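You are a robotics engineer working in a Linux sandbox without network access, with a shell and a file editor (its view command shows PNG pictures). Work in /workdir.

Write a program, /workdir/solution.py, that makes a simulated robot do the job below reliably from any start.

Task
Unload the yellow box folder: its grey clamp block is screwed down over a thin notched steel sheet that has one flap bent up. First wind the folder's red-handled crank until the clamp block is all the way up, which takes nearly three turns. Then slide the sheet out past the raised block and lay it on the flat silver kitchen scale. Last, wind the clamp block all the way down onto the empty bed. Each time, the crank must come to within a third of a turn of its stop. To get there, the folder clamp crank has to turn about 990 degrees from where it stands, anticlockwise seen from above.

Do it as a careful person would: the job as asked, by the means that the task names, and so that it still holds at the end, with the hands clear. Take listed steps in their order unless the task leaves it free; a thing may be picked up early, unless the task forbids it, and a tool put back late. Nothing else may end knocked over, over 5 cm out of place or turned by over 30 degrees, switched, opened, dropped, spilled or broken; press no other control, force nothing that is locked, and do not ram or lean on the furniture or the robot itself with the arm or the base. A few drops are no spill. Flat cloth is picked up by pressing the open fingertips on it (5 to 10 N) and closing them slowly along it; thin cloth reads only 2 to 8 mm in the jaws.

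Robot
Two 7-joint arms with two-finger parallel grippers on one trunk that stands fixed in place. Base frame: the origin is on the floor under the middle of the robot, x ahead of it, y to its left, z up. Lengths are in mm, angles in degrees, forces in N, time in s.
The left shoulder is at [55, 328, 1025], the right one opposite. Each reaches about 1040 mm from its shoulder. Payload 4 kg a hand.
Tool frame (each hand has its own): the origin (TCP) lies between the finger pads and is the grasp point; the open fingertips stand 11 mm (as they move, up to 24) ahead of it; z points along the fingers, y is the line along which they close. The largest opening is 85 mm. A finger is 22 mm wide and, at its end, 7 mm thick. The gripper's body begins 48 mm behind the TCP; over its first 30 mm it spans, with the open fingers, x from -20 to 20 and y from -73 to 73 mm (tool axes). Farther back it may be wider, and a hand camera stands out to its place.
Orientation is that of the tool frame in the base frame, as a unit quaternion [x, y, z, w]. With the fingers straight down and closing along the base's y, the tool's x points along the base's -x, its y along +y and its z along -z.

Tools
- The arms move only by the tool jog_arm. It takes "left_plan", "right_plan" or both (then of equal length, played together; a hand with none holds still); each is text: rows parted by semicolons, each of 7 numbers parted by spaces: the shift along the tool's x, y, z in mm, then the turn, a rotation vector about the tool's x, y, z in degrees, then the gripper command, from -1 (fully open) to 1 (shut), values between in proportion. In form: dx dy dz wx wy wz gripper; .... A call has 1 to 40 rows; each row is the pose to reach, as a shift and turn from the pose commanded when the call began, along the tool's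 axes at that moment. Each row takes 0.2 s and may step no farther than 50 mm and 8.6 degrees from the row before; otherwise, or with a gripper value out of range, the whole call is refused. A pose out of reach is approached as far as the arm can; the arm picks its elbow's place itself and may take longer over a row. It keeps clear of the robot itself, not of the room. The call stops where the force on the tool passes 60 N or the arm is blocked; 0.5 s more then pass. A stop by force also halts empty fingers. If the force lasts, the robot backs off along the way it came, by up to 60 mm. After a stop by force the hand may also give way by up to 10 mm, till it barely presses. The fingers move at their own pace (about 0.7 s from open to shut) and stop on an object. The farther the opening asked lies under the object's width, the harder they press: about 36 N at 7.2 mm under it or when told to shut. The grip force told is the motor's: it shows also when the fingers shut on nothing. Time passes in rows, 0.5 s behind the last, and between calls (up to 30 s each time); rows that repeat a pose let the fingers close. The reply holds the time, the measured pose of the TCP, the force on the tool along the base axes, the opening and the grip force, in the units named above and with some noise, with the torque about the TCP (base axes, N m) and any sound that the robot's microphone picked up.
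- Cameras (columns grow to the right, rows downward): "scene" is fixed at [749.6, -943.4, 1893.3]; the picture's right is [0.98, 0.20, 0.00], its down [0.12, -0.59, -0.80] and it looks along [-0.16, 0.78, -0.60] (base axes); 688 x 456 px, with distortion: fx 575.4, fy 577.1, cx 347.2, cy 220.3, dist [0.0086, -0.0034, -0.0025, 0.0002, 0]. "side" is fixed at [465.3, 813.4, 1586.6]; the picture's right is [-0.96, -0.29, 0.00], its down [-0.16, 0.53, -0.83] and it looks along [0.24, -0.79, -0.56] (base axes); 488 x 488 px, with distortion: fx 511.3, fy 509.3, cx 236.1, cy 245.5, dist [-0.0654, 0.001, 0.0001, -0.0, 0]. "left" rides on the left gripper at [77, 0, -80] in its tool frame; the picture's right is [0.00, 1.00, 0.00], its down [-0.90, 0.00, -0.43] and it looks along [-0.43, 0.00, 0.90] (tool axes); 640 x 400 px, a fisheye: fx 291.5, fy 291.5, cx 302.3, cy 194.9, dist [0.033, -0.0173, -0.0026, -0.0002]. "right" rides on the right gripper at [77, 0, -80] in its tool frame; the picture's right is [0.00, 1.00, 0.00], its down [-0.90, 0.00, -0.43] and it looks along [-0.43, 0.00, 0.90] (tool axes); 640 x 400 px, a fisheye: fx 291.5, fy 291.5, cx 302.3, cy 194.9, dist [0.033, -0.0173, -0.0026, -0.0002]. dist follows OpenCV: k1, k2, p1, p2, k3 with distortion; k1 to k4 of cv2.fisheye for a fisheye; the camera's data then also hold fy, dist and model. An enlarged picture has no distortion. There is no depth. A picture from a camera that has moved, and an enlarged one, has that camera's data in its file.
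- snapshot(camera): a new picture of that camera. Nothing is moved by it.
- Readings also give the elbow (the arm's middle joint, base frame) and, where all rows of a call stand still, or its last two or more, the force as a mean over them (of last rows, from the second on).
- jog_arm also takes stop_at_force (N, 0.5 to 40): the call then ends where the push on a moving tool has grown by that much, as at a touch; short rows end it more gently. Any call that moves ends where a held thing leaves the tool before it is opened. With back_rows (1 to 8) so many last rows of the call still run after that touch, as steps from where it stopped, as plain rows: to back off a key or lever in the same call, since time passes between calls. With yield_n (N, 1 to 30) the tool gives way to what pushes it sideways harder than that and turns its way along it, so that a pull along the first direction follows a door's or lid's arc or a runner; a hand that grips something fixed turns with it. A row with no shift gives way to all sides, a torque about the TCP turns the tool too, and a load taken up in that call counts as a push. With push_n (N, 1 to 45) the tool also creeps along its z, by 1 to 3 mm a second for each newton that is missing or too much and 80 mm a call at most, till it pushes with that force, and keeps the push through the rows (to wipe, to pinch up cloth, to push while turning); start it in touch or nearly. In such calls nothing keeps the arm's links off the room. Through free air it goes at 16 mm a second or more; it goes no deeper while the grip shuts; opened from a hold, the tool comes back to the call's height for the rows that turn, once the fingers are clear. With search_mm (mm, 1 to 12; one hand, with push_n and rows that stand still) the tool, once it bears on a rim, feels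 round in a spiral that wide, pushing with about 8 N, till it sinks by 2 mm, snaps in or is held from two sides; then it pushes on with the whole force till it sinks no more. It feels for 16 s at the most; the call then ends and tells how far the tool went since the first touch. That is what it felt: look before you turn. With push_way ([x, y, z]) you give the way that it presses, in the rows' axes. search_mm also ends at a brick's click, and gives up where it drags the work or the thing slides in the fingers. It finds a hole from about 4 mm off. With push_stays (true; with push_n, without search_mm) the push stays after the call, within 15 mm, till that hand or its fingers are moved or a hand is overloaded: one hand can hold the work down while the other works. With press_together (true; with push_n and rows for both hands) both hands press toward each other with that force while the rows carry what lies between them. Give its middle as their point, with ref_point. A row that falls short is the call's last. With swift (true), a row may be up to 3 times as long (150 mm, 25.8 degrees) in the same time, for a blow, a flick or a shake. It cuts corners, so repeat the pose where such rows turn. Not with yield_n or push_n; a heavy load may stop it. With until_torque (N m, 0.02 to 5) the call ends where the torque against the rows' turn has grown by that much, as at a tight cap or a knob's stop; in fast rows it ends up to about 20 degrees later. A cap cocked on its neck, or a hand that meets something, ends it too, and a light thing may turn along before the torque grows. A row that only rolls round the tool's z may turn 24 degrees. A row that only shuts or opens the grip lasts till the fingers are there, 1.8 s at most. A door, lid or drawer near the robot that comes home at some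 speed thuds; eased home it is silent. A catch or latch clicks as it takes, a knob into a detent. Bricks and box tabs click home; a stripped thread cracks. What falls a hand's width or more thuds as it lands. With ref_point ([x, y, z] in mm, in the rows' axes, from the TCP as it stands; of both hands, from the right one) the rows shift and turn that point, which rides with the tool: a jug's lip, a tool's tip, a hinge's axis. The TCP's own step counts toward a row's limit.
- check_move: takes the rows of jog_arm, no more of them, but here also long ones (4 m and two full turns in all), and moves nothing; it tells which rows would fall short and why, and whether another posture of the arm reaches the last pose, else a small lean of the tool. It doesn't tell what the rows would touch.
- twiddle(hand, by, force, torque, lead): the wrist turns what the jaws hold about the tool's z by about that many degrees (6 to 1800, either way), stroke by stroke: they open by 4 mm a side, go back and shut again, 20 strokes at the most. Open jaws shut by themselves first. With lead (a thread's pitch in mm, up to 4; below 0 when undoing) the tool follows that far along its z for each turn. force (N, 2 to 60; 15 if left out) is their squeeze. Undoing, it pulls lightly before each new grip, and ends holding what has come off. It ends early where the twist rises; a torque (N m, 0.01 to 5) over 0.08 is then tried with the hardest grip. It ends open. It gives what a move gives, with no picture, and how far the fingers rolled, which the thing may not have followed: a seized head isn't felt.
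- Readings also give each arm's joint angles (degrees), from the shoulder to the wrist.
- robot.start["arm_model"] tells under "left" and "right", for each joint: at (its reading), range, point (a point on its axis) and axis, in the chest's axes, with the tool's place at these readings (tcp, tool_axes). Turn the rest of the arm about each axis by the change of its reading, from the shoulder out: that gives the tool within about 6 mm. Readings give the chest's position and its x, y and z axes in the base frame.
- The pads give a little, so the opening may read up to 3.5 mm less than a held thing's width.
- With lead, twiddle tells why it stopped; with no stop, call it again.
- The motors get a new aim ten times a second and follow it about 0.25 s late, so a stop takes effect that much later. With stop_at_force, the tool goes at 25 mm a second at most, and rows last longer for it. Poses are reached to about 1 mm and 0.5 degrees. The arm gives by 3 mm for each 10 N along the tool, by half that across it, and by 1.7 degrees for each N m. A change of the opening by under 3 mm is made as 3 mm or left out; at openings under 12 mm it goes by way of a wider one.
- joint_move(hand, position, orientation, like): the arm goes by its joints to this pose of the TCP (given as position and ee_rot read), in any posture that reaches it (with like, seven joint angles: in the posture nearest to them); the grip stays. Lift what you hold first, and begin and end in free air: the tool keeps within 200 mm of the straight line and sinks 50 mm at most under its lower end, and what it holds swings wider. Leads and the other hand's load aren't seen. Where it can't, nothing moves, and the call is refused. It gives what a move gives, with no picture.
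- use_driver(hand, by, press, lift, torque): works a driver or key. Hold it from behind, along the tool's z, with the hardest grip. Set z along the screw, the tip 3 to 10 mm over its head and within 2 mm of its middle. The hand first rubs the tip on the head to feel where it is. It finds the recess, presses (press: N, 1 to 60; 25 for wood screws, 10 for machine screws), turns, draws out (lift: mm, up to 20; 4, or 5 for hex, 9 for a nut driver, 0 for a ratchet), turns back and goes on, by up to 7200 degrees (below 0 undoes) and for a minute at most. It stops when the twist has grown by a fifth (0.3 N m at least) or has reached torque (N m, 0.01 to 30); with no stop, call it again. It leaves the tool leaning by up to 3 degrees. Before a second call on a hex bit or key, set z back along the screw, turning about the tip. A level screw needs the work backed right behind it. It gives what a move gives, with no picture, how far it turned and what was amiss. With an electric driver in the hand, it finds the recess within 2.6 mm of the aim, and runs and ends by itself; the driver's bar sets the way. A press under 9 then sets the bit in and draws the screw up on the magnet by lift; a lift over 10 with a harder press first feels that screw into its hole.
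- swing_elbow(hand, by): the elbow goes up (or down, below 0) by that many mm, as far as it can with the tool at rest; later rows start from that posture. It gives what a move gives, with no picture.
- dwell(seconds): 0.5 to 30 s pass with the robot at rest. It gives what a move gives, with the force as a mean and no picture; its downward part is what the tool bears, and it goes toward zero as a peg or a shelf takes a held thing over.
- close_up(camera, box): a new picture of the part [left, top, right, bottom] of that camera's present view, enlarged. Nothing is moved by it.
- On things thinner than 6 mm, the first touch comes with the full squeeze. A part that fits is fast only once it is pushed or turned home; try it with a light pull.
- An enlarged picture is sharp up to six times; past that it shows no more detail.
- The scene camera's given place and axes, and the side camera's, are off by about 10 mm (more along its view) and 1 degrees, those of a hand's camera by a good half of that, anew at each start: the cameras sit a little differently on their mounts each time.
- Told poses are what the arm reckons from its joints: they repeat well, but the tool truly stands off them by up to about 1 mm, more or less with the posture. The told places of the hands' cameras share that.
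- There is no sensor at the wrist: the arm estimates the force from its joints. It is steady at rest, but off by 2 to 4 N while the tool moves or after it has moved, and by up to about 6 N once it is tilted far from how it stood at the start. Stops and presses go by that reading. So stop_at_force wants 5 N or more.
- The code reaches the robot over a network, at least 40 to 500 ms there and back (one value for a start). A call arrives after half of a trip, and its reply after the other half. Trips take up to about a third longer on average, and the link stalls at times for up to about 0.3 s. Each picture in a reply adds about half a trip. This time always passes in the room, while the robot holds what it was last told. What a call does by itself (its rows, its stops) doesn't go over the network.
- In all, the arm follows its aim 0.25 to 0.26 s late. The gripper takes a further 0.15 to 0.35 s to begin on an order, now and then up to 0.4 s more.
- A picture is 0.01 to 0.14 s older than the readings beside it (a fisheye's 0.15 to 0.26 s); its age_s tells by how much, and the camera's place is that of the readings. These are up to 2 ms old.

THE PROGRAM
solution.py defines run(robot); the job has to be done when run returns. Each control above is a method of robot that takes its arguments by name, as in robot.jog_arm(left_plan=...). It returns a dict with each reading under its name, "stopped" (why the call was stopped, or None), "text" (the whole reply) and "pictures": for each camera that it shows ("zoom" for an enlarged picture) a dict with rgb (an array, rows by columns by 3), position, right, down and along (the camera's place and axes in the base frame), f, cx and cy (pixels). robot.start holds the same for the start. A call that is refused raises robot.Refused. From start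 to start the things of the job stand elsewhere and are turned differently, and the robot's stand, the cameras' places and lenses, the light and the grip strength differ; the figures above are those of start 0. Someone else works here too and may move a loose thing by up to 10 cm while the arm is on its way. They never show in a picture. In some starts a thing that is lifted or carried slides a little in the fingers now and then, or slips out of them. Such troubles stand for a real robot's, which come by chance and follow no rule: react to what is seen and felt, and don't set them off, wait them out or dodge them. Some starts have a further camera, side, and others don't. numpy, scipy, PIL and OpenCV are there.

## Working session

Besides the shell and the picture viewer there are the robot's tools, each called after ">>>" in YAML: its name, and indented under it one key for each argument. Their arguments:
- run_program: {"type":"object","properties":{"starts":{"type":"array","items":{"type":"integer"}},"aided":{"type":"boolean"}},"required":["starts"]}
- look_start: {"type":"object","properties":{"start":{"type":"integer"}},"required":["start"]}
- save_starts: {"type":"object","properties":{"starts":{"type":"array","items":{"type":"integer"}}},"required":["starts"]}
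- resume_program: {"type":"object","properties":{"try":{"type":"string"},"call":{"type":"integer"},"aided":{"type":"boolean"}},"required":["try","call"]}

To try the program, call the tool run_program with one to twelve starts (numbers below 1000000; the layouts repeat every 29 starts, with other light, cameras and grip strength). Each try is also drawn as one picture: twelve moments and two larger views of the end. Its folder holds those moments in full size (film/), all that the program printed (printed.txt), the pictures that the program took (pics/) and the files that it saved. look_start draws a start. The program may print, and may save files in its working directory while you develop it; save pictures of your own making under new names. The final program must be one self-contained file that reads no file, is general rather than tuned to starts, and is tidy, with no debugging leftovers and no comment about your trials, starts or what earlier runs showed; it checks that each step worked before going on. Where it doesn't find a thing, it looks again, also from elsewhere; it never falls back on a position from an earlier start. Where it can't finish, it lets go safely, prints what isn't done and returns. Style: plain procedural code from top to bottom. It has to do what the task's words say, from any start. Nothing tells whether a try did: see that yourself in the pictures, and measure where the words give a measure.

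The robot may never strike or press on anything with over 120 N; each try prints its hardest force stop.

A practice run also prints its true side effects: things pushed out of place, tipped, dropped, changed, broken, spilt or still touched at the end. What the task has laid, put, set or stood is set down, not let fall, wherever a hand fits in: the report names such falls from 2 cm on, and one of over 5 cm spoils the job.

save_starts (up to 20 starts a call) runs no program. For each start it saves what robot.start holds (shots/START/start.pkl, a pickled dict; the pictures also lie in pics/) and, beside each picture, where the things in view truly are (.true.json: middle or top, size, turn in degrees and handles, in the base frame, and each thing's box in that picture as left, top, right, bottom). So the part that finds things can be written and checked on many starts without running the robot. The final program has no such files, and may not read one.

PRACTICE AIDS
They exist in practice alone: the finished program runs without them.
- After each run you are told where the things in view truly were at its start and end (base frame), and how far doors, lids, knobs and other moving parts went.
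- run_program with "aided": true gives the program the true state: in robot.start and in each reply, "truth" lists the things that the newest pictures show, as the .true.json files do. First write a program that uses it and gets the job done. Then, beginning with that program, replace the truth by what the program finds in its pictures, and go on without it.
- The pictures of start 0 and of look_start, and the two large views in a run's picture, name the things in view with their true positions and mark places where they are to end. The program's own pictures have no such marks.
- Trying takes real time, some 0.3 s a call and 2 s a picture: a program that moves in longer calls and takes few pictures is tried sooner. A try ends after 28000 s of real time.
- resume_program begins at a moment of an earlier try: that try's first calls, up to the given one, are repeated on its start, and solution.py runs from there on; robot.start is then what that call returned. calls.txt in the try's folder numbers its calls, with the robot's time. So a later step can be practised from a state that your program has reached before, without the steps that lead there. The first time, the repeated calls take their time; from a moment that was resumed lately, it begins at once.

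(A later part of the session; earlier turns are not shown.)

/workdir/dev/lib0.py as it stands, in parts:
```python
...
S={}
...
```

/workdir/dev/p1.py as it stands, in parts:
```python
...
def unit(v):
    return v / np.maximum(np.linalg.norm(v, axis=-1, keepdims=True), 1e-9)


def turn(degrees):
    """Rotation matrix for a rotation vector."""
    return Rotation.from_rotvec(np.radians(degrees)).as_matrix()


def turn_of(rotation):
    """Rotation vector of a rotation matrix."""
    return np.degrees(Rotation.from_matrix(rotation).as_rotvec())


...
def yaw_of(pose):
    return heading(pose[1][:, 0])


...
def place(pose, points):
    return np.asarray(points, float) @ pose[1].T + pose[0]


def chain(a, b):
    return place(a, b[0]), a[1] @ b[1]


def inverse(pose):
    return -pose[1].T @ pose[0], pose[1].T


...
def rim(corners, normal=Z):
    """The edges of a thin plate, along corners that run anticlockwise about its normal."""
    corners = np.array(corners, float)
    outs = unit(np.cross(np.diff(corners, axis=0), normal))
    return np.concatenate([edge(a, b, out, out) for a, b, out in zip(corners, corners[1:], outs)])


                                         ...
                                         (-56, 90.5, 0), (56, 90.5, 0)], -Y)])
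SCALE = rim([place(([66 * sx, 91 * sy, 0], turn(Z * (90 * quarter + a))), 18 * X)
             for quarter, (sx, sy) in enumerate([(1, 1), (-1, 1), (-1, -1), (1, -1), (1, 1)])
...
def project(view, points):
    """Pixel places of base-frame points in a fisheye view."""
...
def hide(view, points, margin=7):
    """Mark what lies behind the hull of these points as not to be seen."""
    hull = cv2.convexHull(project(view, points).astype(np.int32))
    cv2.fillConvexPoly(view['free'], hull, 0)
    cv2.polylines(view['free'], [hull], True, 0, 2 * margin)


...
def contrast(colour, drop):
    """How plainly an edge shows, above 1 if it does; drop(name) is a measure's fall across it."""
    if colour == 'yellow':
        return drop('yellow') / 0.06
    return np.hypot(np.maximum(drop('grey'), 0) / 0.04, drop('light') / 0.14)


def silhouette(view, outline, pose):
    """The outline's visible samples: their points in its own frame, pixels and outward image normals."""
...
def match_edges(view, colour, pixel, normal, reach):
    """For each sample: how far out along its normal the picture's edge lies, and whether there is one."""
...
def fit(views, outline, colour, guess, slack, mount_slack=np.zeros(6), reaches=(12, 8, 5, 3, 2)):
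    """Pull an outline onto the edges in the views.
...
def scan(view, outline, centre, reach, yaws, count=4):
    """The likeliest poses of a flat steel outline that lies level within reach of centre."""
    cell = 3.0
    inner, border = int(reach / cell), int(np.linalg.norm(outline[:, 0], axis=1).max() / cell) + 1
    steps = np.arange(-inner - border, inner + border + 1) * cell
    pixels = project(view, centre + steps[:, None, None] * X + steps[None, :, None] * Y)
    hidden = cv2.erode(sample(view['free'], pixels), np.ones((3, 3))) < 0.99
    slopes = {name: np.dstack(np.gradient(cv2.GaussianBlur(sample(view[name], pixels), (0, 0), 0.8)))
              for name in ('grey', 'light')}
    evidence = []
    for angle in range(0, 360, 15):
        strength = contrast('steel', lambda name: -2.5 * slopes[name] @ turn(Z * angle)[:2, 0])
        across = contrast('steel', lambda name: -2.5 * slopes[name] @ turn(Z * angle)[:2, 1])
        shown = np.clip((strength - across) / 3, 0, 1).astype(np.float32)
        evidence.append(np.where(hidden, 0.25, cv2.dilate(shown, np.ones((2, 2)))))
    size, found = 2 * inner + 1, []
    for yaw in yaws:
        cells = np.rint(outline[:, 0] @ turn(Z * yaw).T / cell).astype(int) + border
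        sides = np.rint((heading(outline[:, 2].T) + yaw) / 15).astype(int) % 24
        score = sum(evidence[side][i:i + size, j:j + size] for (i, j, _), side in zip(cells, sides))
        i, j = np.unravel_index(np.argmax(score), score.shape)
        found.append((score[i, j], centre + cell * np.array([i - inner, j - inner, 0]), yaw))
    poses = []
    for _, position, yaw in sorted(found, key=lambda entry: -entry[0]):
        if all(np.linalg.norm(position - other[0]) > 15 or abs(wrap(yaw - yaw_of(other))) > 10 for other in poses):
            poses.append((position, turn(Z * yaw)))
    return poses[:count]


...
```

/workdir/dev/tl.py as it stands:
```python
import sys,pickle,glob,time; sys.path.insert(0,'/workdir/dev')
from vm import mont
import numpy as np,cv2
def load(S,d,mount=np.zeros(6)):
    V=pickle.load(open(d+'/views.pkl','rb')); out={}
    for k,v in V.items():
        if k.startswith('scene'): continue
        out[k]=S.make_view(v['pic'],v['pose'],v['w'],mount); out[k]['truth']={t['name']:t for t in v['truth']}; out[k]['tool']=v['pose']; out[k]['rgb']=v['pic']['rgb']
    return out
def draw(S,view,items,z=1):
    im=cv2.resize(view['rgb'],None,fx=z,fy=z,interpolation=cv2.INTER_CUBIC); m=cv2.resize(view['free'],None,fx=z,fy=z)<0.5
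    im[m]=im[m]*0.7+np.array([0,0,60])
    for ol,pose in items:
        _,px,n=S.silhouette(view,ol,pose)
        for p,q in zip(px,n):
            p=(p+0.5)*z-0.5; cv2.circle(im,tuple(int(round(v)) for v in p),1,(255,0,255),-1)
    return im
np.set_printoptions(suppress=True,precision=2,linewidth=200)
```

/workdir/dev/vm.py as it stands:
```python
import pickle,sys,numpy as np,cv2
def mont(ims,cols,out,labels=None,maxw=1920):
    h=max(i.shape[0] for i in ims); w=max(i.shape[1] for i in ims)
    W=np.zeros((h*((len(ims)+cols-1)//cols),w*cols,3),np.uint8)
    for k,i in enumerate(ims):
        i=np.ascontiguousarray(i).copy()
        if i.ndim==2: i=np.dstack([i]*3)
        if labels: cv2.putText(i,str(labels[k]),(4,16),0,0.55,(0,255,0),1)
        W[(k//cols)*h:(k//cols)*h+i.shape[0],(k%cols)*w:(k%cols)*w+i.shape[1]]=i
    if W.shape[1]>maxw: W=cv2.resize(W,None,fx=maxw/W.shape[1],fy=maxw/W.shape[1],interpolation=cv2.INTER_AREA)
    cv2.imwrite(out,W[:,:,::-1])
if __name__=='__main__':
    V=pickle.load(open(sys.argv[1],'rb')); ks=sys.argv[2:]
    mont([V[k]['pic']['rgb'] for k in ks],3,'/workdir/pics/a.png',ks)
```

```bash
cd /workdir; cat > dev/t3.py <<'E'
from tl import *
import p1 as S
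M=pickle.load(open('dev/mounts.pkl','rb')); ims=[]
def hide_sheet(v,pose):
    for part in ([(-103,-91),(103,-91),(103,91),(-103,91)],[(-56,-138),(56,-138),(56,91),(-56,91)]):
        for x0,x1 in zip(np.linspace(0,1,5),np.linspace(0,1,5)[1:]):
            a,b,c,d=np.array(part,float); pts=[a+(b-a)*x+(d-a)*y for x in (x0,x1) for y in np.linspace(0,1,6)]
            S.hide(v,S.place(pose,[(x,y,0) for x,y in pts]))
for d in sorted(glob.glob('runs/007_*')):
    V=load(S,d,M[d]); c=np.array(V['g1']['truth']['kitchen scale']['centre'])+[0,0,9]; o=d[-3:]
    for k in ('g1','g2','s0','s1','f3'):
        t=time.time(); P=S.scan(V[k],S.SCALE,c+[60,-70,0],250,range(-90,90,3)); t=time.time()-t
        R=[S.fit([V[k]],S.SCALE,'steel',p,[20,20,0,0,0,8],reaches=(6,4,2)) for p in P]
        p,sh,_=max(R,key=lambda r:r[1]); o+=' | %s %s %.1f %.2f/%.2f'%(k,(p[0]-c)[:2].round(1),S.yaw_of(p),sh,max([r[1] for r in R if np.linalg.norm(r[0][0]-p[0])>10]+[0]))
    print(o,'%.2fs'%t)
    if d[-3:] in('256','194'): ims+=[draw(S,V[k],[(S.SCALE,(c,np.eye(3)))],3)[250:850,1150:1900] for k in ('g2','s0')]
mont(ims,2,'pics/a.png')
E
python dev/t3.py
```

```text
101 | g1 [-3.   2.1] 0.2 1.00/0.47 | g2 [-0.5  0.8] -0.8 1.00/0.64 | s0 [0.3 0.2] -0.1 0.94/0.55 | s1 [-0.9  1.1] 0.2 0.74/0.44 | f3 [-1.4 -1.3] 0.3 0.78/0.64 0.11s
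132 | g1 [-2.6  1.8] 0.2 1.00/0.59 | g2 [-1.2 -3.5] -0.0 0.89/0.63 | s0 [-3.1  0.5] 0.5 0.92/0.47 | s1 [-2.1  0.6] 0.3 0.85/0.43 | f3 [-2.6  2.2] 0.2 1.00/0.43 0.10s
163 | g1 [-4.7  2.3] -0.2 1.00/0.47 | g2 [-2.2  1.8] -0.6 1.00/0.59 | s0 [-1.9  1.8] 0.2 0.99/0.56 | s1 [-2.7  3.9] 0.0 0.96/0.42 | f3 [-2.4  0.6] -0.1 0.98/0.58 0.10s
194 | g1 [-4.6  5.1] 0.3 1.00/0.45 | g2 [-5.  3.] -0.3 0.97/0.50 | s0 [-5.1  2.7] 0.1 0.85/0.60 | s1 [-4.2  3.2] -0.3 0.99/0.44 | f3 [-2.8  2.5] 0.4 0.90/0.51 0.10s
225 | g1 [-2.7  3.3] 0.0 0.94/0.47 | g2 [-3.1  1.6] 0.3 0.83/0.58 | s0 [-3.1 -0.4] -0.5 0.69/0.49 | s1 [-3.9 -0.6] -0.2 0.66/0.44 | f3 [-1.9  0.4] -0.3 0.65/0.62 0.10s
256 | g1 [-3.1  3.3] 0.1 1.00/0.50 | g2 [-1.5 -0.2] -0.4 1.00/0.73 | s0 [-2.5 -0.1] 0.6 0.95/0.59 | s1 [-2.   0.1] 0.0 0.93/0.52 | f3 [-2.3 -1.3] -0.2 0.94/0.63 0.09s
287 | g1 [-2.6  1.3] 0.2 0.93/0.50 | g2 [-0.8 -1.3] -1.4 0.91/0.59 | s0 [-3.  -0.1] 0.5 0.83/0.55 | s1 [-2.2 -0.4] 0.3 0.72/0.55 | f3 [-1.5  1.6] 0.2 1.00/0.56 0.10s
318 | g1 [-2.3  2.1] 0.3 0.94/0.47 | g2 [-2.6  1.9] -0.0 0.83/0.56 | s0 [-2.2  1. ] 0.0 0.85/0.43 | s1 [-2.6  2.4] -0.1 0.80/0.44 | f3 [-1.9  1.1] 0.1 0.88/0.59 0.10s
349 | g1 [-1.9  0.6] 0.2 0.92/0.54 | g2 [ 1.4 -4.1] -0.2 0.90/0.82 | s0 [-0.9 -1. ] 0.9 0.70/0.45 | s1 [ 0.7 -1.9] 1.5 0.63/0.61 | f3 [-1.4  0.2] 0.1 1.00/0.58 0.09s
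380 | g1 [-2.6  0.9] 0.2 1.00/0.49 | g2 [-2.6  0.6] 0.4 0.99/0.49 | s0 [-0.3  0.8] 0.1 1.00/0.64 | s1 [-1.7  1.3] 0.2 1.00/0.45 | f3 [-1.  0.] -0.0 1.00/0.64 0.09s
```

View /workdir/pics/a.png

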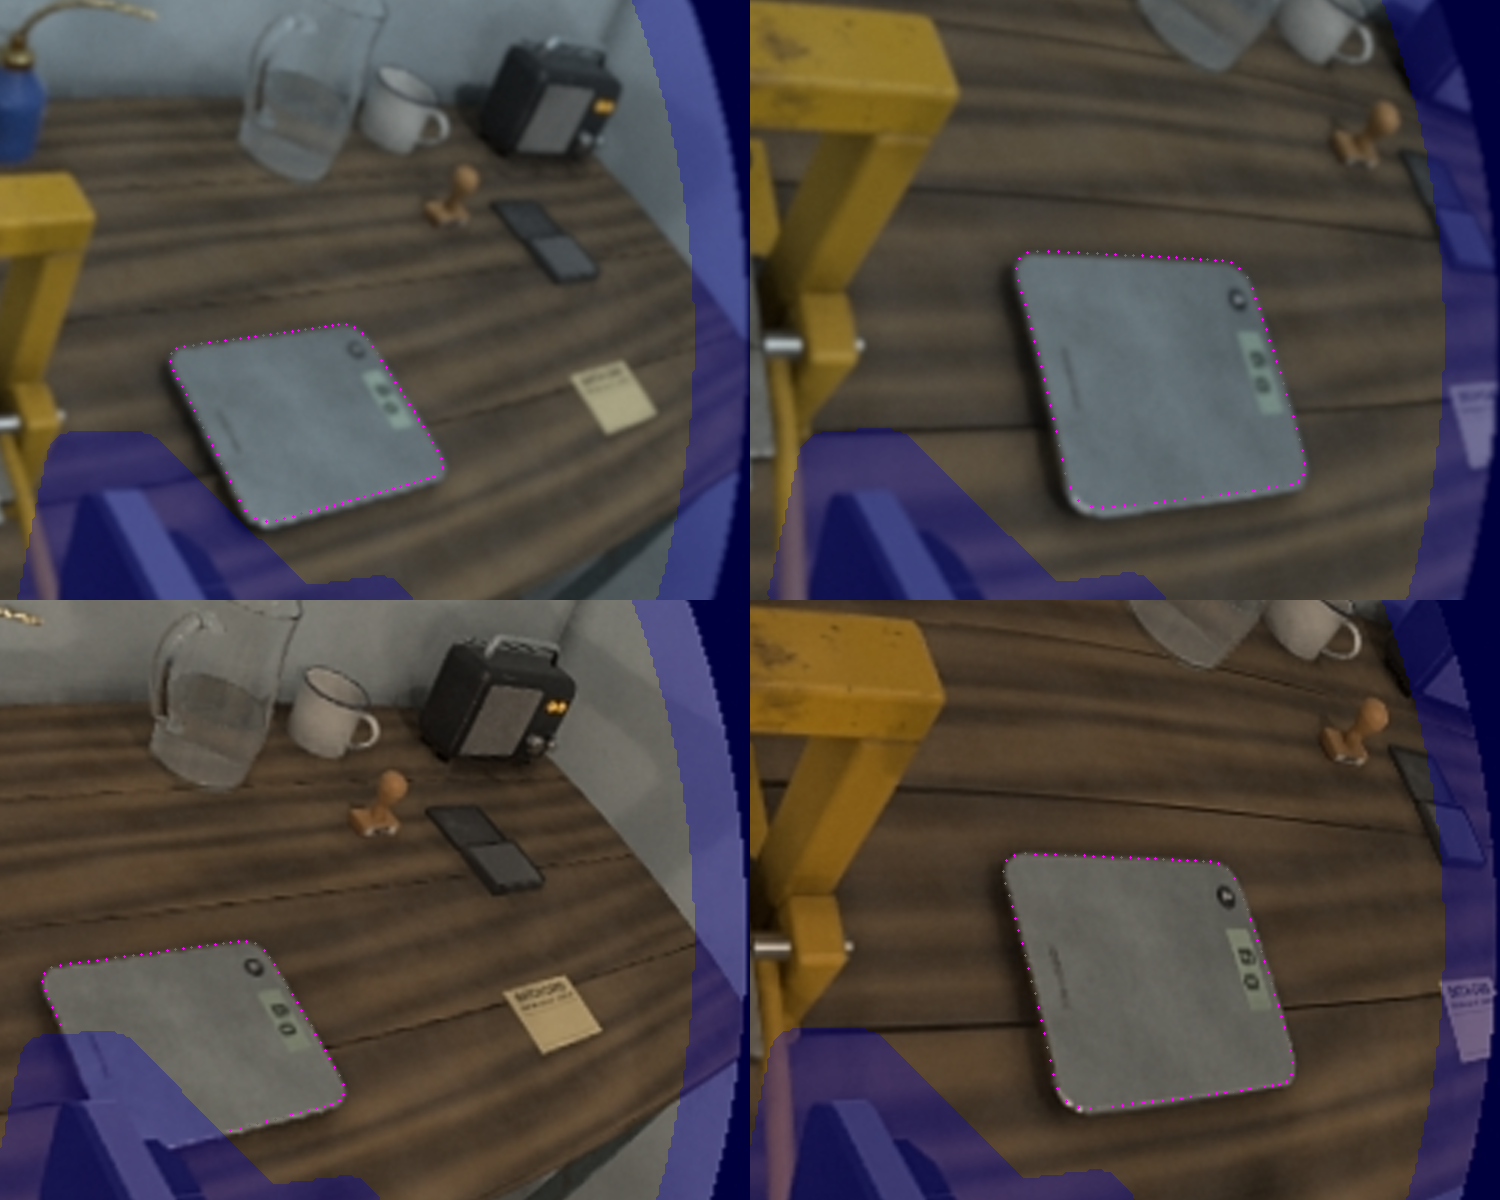

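```bash
cd /workdir; sed -i "s|np.maximum(drop('grey'), 0) / 0.04, drop('light') / 0.14|np.maximum(drop('grey'), 0) / 0.06, drop('light') / 0.25|; s|\[66 \* sx, 91 \* sy, 0\]|[67.5 * sx, 92.5 * sy, -2.5]|; s|(strength - across) / 3|(strength - across) / 2|" dev/p1.py; python dev/t3.py
cat > dev/t4.py <<'E'
from tl import *
import p1 as S
M=pickle.load(open('dev/mounts.pkl','rb')); ims=[]
def true(v):
    t=v['truth']['notched steel blank']; return np.array(t['centre'])-[0,0,0.5],S.turn(S.Z*(t['yaw']-90))
def err(p,t):
    e=S.chain(S.inverse(t),p); return '%s%s'%(e[0].round(1),S.turn_of(e[1]).round(1))
for d in sorted(glob.glob('runs/007_*')):
    V=load(S,d,M[d]); print(d)
    for ks in (('s0',),('s1',),('s2',),('s0','s1','s2'),('p1',),('p2',),('p1','p2')):
        v=V[ks[0]]; T=true(v)
        P=S.scan(v,S.SHEET_BASE,T[0]+[30,-40,0],120,range(-180,180,3))
        R=[S.fit([V[k] for k in ks],S.SHEET,'steel',p,[20,20,0.5,0,0,8] if len(ks)==1 else [20,20,10,5,5,8],reaches=(8,5,3,2)) for p in P]
        p,sh,_=max(R,key=lambda r:r[1]); print('  ',ks,err(p,T),'%.2f/%.2f'%(sh,max([r[1] for r in R if np.linalg.norm(r[0][0]-p[0])>10]+[0])))
    if d[-3:] in('256','194'): ims+=[draw(S,V[k],[(S.SHEET,true(V[k]))],1.5) for k in ('s1','s2','p1')]
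mont(ims[0::3]+ims[1::3]+ims[2::3],2,'pics/a.png')
E
python dev/t4.py
```

```text
101 | g1 [ 0. -1.] 0.1 1.00/0.43 | g2 [ 1.5 -1.1] -0.2 1.00/0.53 | s0 [ 2.3 -3.2] 0.2 1.00/0.43 | s1 [ 1.5 -3.4] 0.2 1.00/0.44 | f3 [ 0.4 -4.8] 0.0 1.00/0.43 0.10s
132 | g1 [-0.  -2.5] 0.2 1.00/0.43 | g2 [-0.6 -4.6] 0.3 1.00/0.50 | s0 [-1.6 -3. ] 0.3 1.00/0.46 | s1 [-0.  -3.9] 0.2 0.94/0.42 | f3 [-1.4 -1. ] 0.0 1.00/0.42 0.10s
163 | g1 [-1.5 -1.1] -0.2 1.00/0.42 | g2 [-0.2 -0.1] -0.3 1.00/0.51 | s0 [ 0.2 -1.7] 0.2 1.00/0.46 | s1 [-0.4 -0.7] 0.0 0.99/0.43 | f3 [-0.7 -3. ] -0.1 1.00/0.42 0.10s
194 | g1 [-2.1  0.9] 0.1 1.00/0.44 | g2 [-2.3 -0.5] -0.1 1.00/0.42 | s0 [-2.9 -0.8] 0.1 1.00/0.42 | s1 [-2.  -1.4] -0.0 1.00/0.45 | f3 [-1.6 -0.8] -0.0 1.00/0.44 0.10s
225 | g1 [ 0. -1.] 0.1 1.00/0.46 | g2 [-0.4 -1.9] 0.2 1.00/0.53 | s0 [-0.8 -3.8] -0.5 1.00/0.46 | s1 [-1.7 -5.1] -0.2 0.99/0.42 | f3 [ 0.  -3.2] -0.2 1.00/0.42 0.10s
256 | g1 [-0.7 -0.2] 0.1 1.00/0.42 | g2 [-0.8 -1.5] -0.1 1.00/0.62 | s0 [-0.4 -3.5] 0.4 1.00/0.45 | s1 [ 0.4 -4.4] 0.0 1.00/0.43 | f3 [-0.5 -4.8] -0.1 1.00/0.44 0.10s
287 | g1 [ 0.3 -2.8] 0.2 1.00/0.43 | g2 [ 0.6 -3.6] -0.1 1.00/0.48 | s0 [-1.  -3.6] 0.2 1.00/0.42 | s1 [ 0.1 -5. ] 0.3 0.97/0.43 | f3 [ 0.  -1.6] 0.1 1.00/0.42 0.11s
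318 | g1 [ 0.6 -2.1] 0.1 1.00/0.43 | g2 [ 0.3 -1.4] 0.0 1.00/0.48 | s0 [ 0.  -2.5] -0.0 1.00/0.42 | s1 [-0.3 -2.2] -0.0 0.99/0.45 | f3 [-0.3 -2.5] 0.1 1.00/0.49 0.11s
349 | g1 [ 0.7 -3.4] 0.2 1.00/0.48 | g2 [ 1.7 -5.1] -0.1 1.00/0.83 | s0 [ 0.6 -4.3] 0.1 1.00/0.45 | s1 [ 1.9 -6.4] 0.7 0.93/0.43 | f3 [ 0.2 -3.3] 0.1 1.00/0.44 0.11s
380 | g1 [ 0.3 -2.8] 0.1 1.00/0.43 | g2 [ 0.6 -2.4] 0.1 1.00/0.43 | s0 [ 1.4 -2.6] 0.0 1.00/0.53 | s1 [ 0.6 -3.2] 0.1 1.00/0.44 | f3 [ 0.6 -3.3] 0.0 1.00/0.42 0.11s
runs/007_start101
   ('s0',) [-74.3  -1.1  -0.1][0.  0.  0.1] 0.32/0.29
   ('s1',) [136.8  14.1   0.1][  -0.    -0.  -179.9] 0.36/0.33
   ('s2',) [-0.8 -2.1  0.2][ 0.   0.  -0.6] 0.40/0.32
   ('s0', 's1', 's2') [-80.4  13.1  -9.5][  20.7   -2.1 -178.4] 0.37/0.34
   ('p1',) [-1.2 -0.4  0.3][ 0.  0. -0.] 0.48/0.26
   ('p2',) [-0.2 -1.1  0.2][0. 0. 0.] 0.51/0.28
   ('p1', 'p2') [-1.2 -0.1  4.7][ 0.6 -0.9  0. ] 0.73/0.30
runs/007_start132
   ('s0',) [-79.1   6.8  -0. ][  -0.    -0.  -179.4] 0.40/0.38
   ('s1',) [-71.9  -1.2   0.1][ 0.  0. -0.] 0.41/0.38
   ('s2',) [ 34.8 -38.7   0.1][  0.    0.  -89.8] 0.47/0.36
   ('s0', 's1', 's2') [-0.2 -2.7  3.3][-1.9 -1.9 -0.5] 0.28/0.28
   ('p1',) [0.7 0.1 0.2][ 0.   0.  -0.3] 0.52/0.24
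   ('p2',) [0.6 0.  0.2][ 0.   0.  -0.3] 0.54/0.28
   ('p1', 'p2') [0.4 0.8 3.1][-0.4 -0.9 -0.4] 0.70/0.29
runs/007_start163
   ('s0',) [-76.3   7.1  -0.1][  -0.    -0.  -178.9] 0.35/0.35
   ('s1',) [135.4  13.4  -0.1][  0.    0.  179.9] 0.35/0.34
   ('s2',) [ 0.3 -1.3  0.3][ 0.   0.  -0.7] 0.51/0.42
   ('s0', 's1', 's2') [-79.2  13.4  -9.3][  17.7   -1.1 -178.5] 0.37/0.31
   ('p1',) [-0.1 -0.5  0.2][ 0.   0.  -0.3] 0.51/0.28
   ('p2',) [-0.2 -0.5  0.2][ 0.   0.  -0.1] 0.54/0.27
   ('p1', 'p2') [-0.2  0.   2.1][-0.1 -1.2 -0.2] 0.73/0.28
runs/007_start194
   ('s0',) [-77.   -9.7  -0.1][0.  0.  0.6] 0.39/0.36
   ('s1',) [95.8 47.3 -0. ][ 0.   0.  89.3] 0.36/0.35
   ('s2',) [ 0.2 -2.4  0.2][ 0.  0. -1.] 0.45/0.37
   ('s0', 's1', 's2') [-81.1  12.9  -9.3][-21.7   1.3 178.5] 0.37/0.36
   ('p1',) [-1.2 -1.4  0.3][ 0.   0.  -0.3] 0.47/0.21
   ('p2',) [-1.6 -0.7  0.2][ 0.   0.  -0.3] 0.51/0.29
   ('p1', 'p2') [-1.6 -0.8  3.7][ 0.1 -0.8 -0.3] 0.72/0.27
runs/007_start225
   ('s0',) [-76.5  -2.8  -0.1][0.  0.  0.5] 0.51/0.38
   ('s1',) [-71.8  13.5   0.1][  -0.    -0.  -179.9] 0.36/0.30
   ('s2',) [117.9  46.8   0.1][ 0.   0.  89.9] 0.42/0.40
   ('s0', 's1', 's2') [-0.8 -3.3  2.7][-1.6 -3.2 -0.5] 0.37/0.33
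   ('p1',) [-1.4 -2.9  0.2][ 0.  0. -0.] 0.44/0.26
   ('p2',) [-1.1 -1.5  0.2][0. 0. 0.] 0.50/0.19
   ('p1', 'p2') [-1.6 -2.   4.4][ 0.4 -1.2 -0. ] 0.69/0.23
runs/007_start256
   ('s0',) [-76.8  -2.   -0.1][0. 0. 1.] 0.43/0.40
   ('s1',) [135.7  12.6  -0. ][  0.    0.  179.9] 0.32/0.31
   ('s2',) [-0.3 -2.9  0.1][ 0.   0.  -0.4] 0.38/0.35
   ('s0', 's1', 's2') [-0.6 -2.8  4.2][-1.6 -2.5 -0.4] 0.36/0.34
   ('p1',) [-0.5 -2.3  0.2][0. 0. 0.] 0.46/0.21
   ('p2',) [ 0.1 -3.2  0.2][0.  0.  0.1] 0.45/0.27
   ('p1', 'p2') [-0.7 -1.6  4.6][ 0.1 -1.  -0.1] 0.74/0.25
runs/007_start287
   ('s0',) [-13.9   5.7   0. ][ 0.   0.  90.1] 0.41/0.38
   ('s1',) [ 75.9 -49.4  -0.1][ 0.   0.  89.9] 0.40/0.29
   ('s2',) [108.9  47.5   0.1][ 0.  0. 90.] 0.42/0.42
   ('s0', 's1', 's2') [-89.6  14.5   0.6][ -6.9   2.8 178.8] 0.38/0.28
   ('p1',) [ 0.2 -0.7  0.2][ 0.   0.  -0.2] 0.53/0.30
   ('p2',) [ 0.2 -0.5  0.2][ 0.   0.  -0.3] 0.54/0.29
   ('p1', 'p2') [ 0.1 -0.   2.9][ 0.  -1.  -0.3] 0.72/0.30
runs/007_start318
   ('s0',) [-74.8  -0.8  -0.1][0. 0. 0.] 0.31/0.27
   ('s1',) [134.7  13.1   0.2][  0.   0. 180.] 0.47/0.44
   ('s2',) [-0.9 -1.8  0.2][ 0.   0.  -0.6] 0.46/0.37
   ('s0', 's1', 's2') [-81.2  13.1 -10.4][  20.6   -1.3 -178.6] 0.37/0.33
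   ('p1',) [-1.3 -0.9  0.3][ 0.   0.  -0.2] 0.53/0.31
   ('p2',) [-1.3 -0.6  0.2][ 0.   0.  -0.1] 0.54/0.30
   ('p1', 'p2') [-1.5 -0.3  2.9][ 0.1 -1.1 -0.1] 0.73/0.31
runs/007_start349
   ('s0',) [-76.2  -1.2  -0.1][0.  0.  0.6] 0.55/0.39
   ('s1',) [34.7 48.4 -0.1][  0.    0.  -89.8] 0.31/0.30
   ('s2',) [ 33.8 -36.3   0.1][  0.    0.  -89.5] 0.39/0.38
   ('s0', 's1', 's2') [-78.8  -1.9  -9.1][  16.4   -3.4 -178.9] 0.31/0.23
   ('p1',) [-1.2 -0.6  0.2][ 0.   0.  -0.2] 0.53/0.28
   ('p2',) [-1.  -0.1  0.2][ 0.   0.  -0.2] 0.54/0.28
   ('p1', 'p2') [-1.3  0.   3.1][ 0.  -1.  -0.2] 0.75/0.29
runs/007_start380
   ('s0',) [ -0.7 -13.    0. ][0.  0.  0.1] 0.34/0.31
   ('s1',) [101.9  48.3  -0.1][ 0.   0.  89.9] 0.36/0.33
   ('s2',) [112.9  47.3   0.1][ 0.   0.  90.1] 0.43/0.37
   ('s0', 's1', 's2') [-0.8 -1.9  2.9][-1.2 -1.6 -0.6] 0.38/0.31
   ('p1',) [-0.2 -1.3  0.3][0.  0.  0.1] 0.50/0.25
   ('p2',) [ 0.1 -1.   0.2][0.  0.  0.1] 0.54/0.27
   ('p1', 'p2') [-0.2 -0.8  2.9][ 0.3 -1.   0.1] 0.73/0.27
```

View /workdir/pics/a.png

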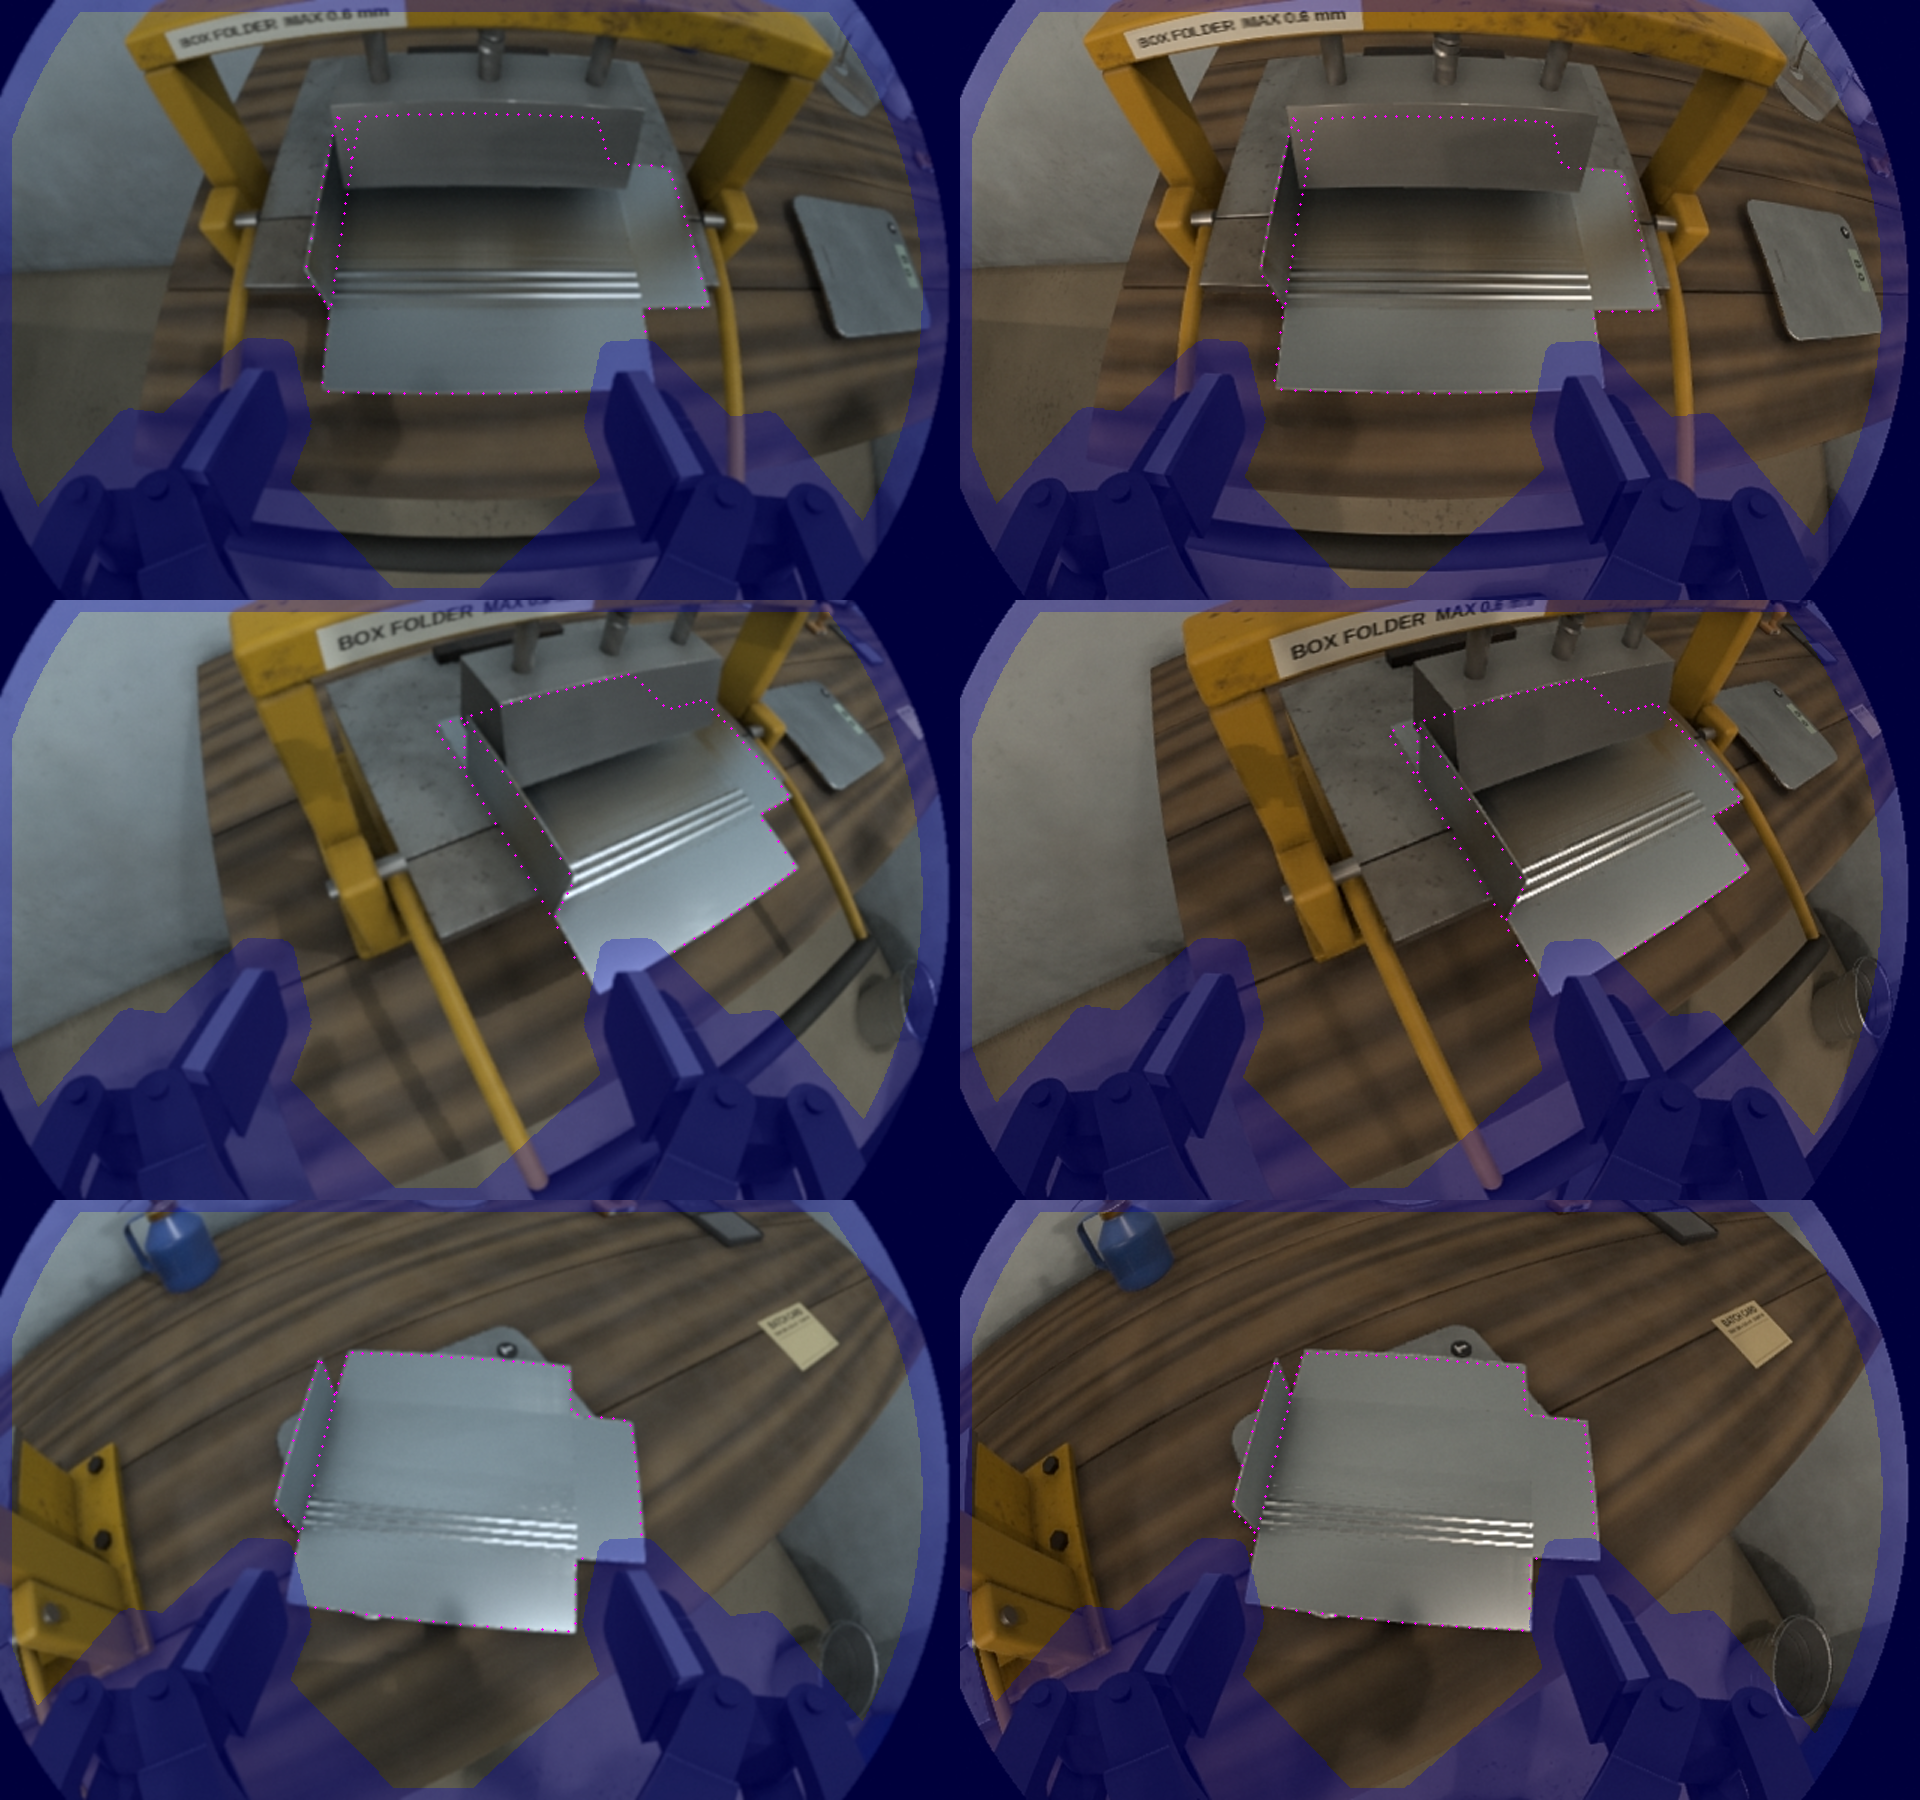

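```bash
cd /workdir; cat > dev/dim3.py <<'E'
from tl import *
import p1 as S
from p1 import *
def edge_fixed(a,b,f1,f2,radius=0.0):
    a,b=np.array(a,float),np.array(b,float); L=np.linalg.norm(b-a)
    count=6 if L<70 else 14
    return np.array([[a+(b-a)*(k+0.5)/count,unit(b-a),f1,f2,[radius]*3] for k in range(count)])
S.edge=edge_fixed
M=pickle.load(open('dev/mounts.pkl','rb'))
D=dict(ly=90,ly2=90,fx=102,rx=102,rz=3,ex=55,ex2=55,ey=137,ez=1,uy=90,uh=46,ux=55,z=0.5,fz=0.5)
def model(d,full):
    z=d['z']
    front=rim([(-55,d['ly'],z),(-d['fx'],d['ly'],d['fz']),(-d['fx'],-d['ly2'],d['fz']),(-d['ex'],-d['ly2'],z),(-d['ex'],-d['ey'],d['ez'])])
    rear=rim([(-d['ex'],-d['ey'],d['ez']),(d['ex2'],-d['ey'],d['ez']),(d['ex2'],-d['ly2'],z),(d['rx'],-d['ly2'],d['rz']),(d['rx'],d['ly'],d['rz']),(55,d['ly'],z)])
    flap=rim([(d['ux'],90,0),(d['ux'],d['uy'],d['uh']),(-d['ux'],d['uy'],d['uh']),(-d['ux'],90,0)],-Y)
    return np.concatenate([front,flap,rear] if full else [front,flap])
def true(v):
    t=v['truth']['notched steel blank']; return np.array(t['centre'])*[1,1,0]+[0,0,878 if t['centre'][2]<900 else 960],S.turn(S.Z*(t['yaw']-90))
data=[]
for d in sorted(glob.glob('runs/007_*')):
    V=load(S,d,M[d]); data+=[(V[k],true(V[k]),k[0]=='p') for k in ('s0','s1','s2','p1','p2')]
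names=list(D); x=np.array([D[k] for k in names],float)
for reach in (5,4,3,2,2):
    A=[];b=[]
    mods={f:[model(dict(zip(names,x+e)),f) for e in [0*x,*(0.01*np.eye(len(x)))]] for f in (0,1)}
    for v,pose,f in data:
        ol=mods[f][0]; pts,px,n=silhouette(v,ol,pose); idx=[np.argmin(np.linalg.norm(ol[:,0]-p,axis=1)) for p in pts]
        off,ok=match_edges(v,'steel',px,n,reach)
        J=np.column_stack([np.sum((project(v,place(pose,m[idx,0]))-px)*n,1)/0.01 for m in mods[f][1:]])
        A.append(J[ok]); b.append(off[ok])
    A=np.concatenate(A); b=np.concatenate(b); dd=0*x
    for it in range(10):
        r=b-A@dd; w=1/(1+(r/(reach/4))**2); dd=np.linalg.solve((A.T*w)@A+np.eye(len(x))*.5,(A.T*w)@b)
    x+=dd; print(reach,len(b),np.median(abs(r)))
print(dict(zip(names,x.round(1).tolist())))
E
python dev/dim3.py
```

```text
5 2938 0.5344557884465202
4 2908 0.5213532830312388
3 2882 0.49692911110582455
2 2849 0.47186688110916697
2 2844 0.47780392409845757
{'ly': 90.5, 'ly2': 91.3, 'fx': 104.1, 'rx': 103.9, 'rz': 4.6, 'ex': 56.6, 'ex2': 56.7, 'ey': 139.4, 'ez': 1.2, 'uy': 89.0, 'uh': 48.5, 'ux': 56.3, 'z': 1.8, 'fz': 2.0}
```

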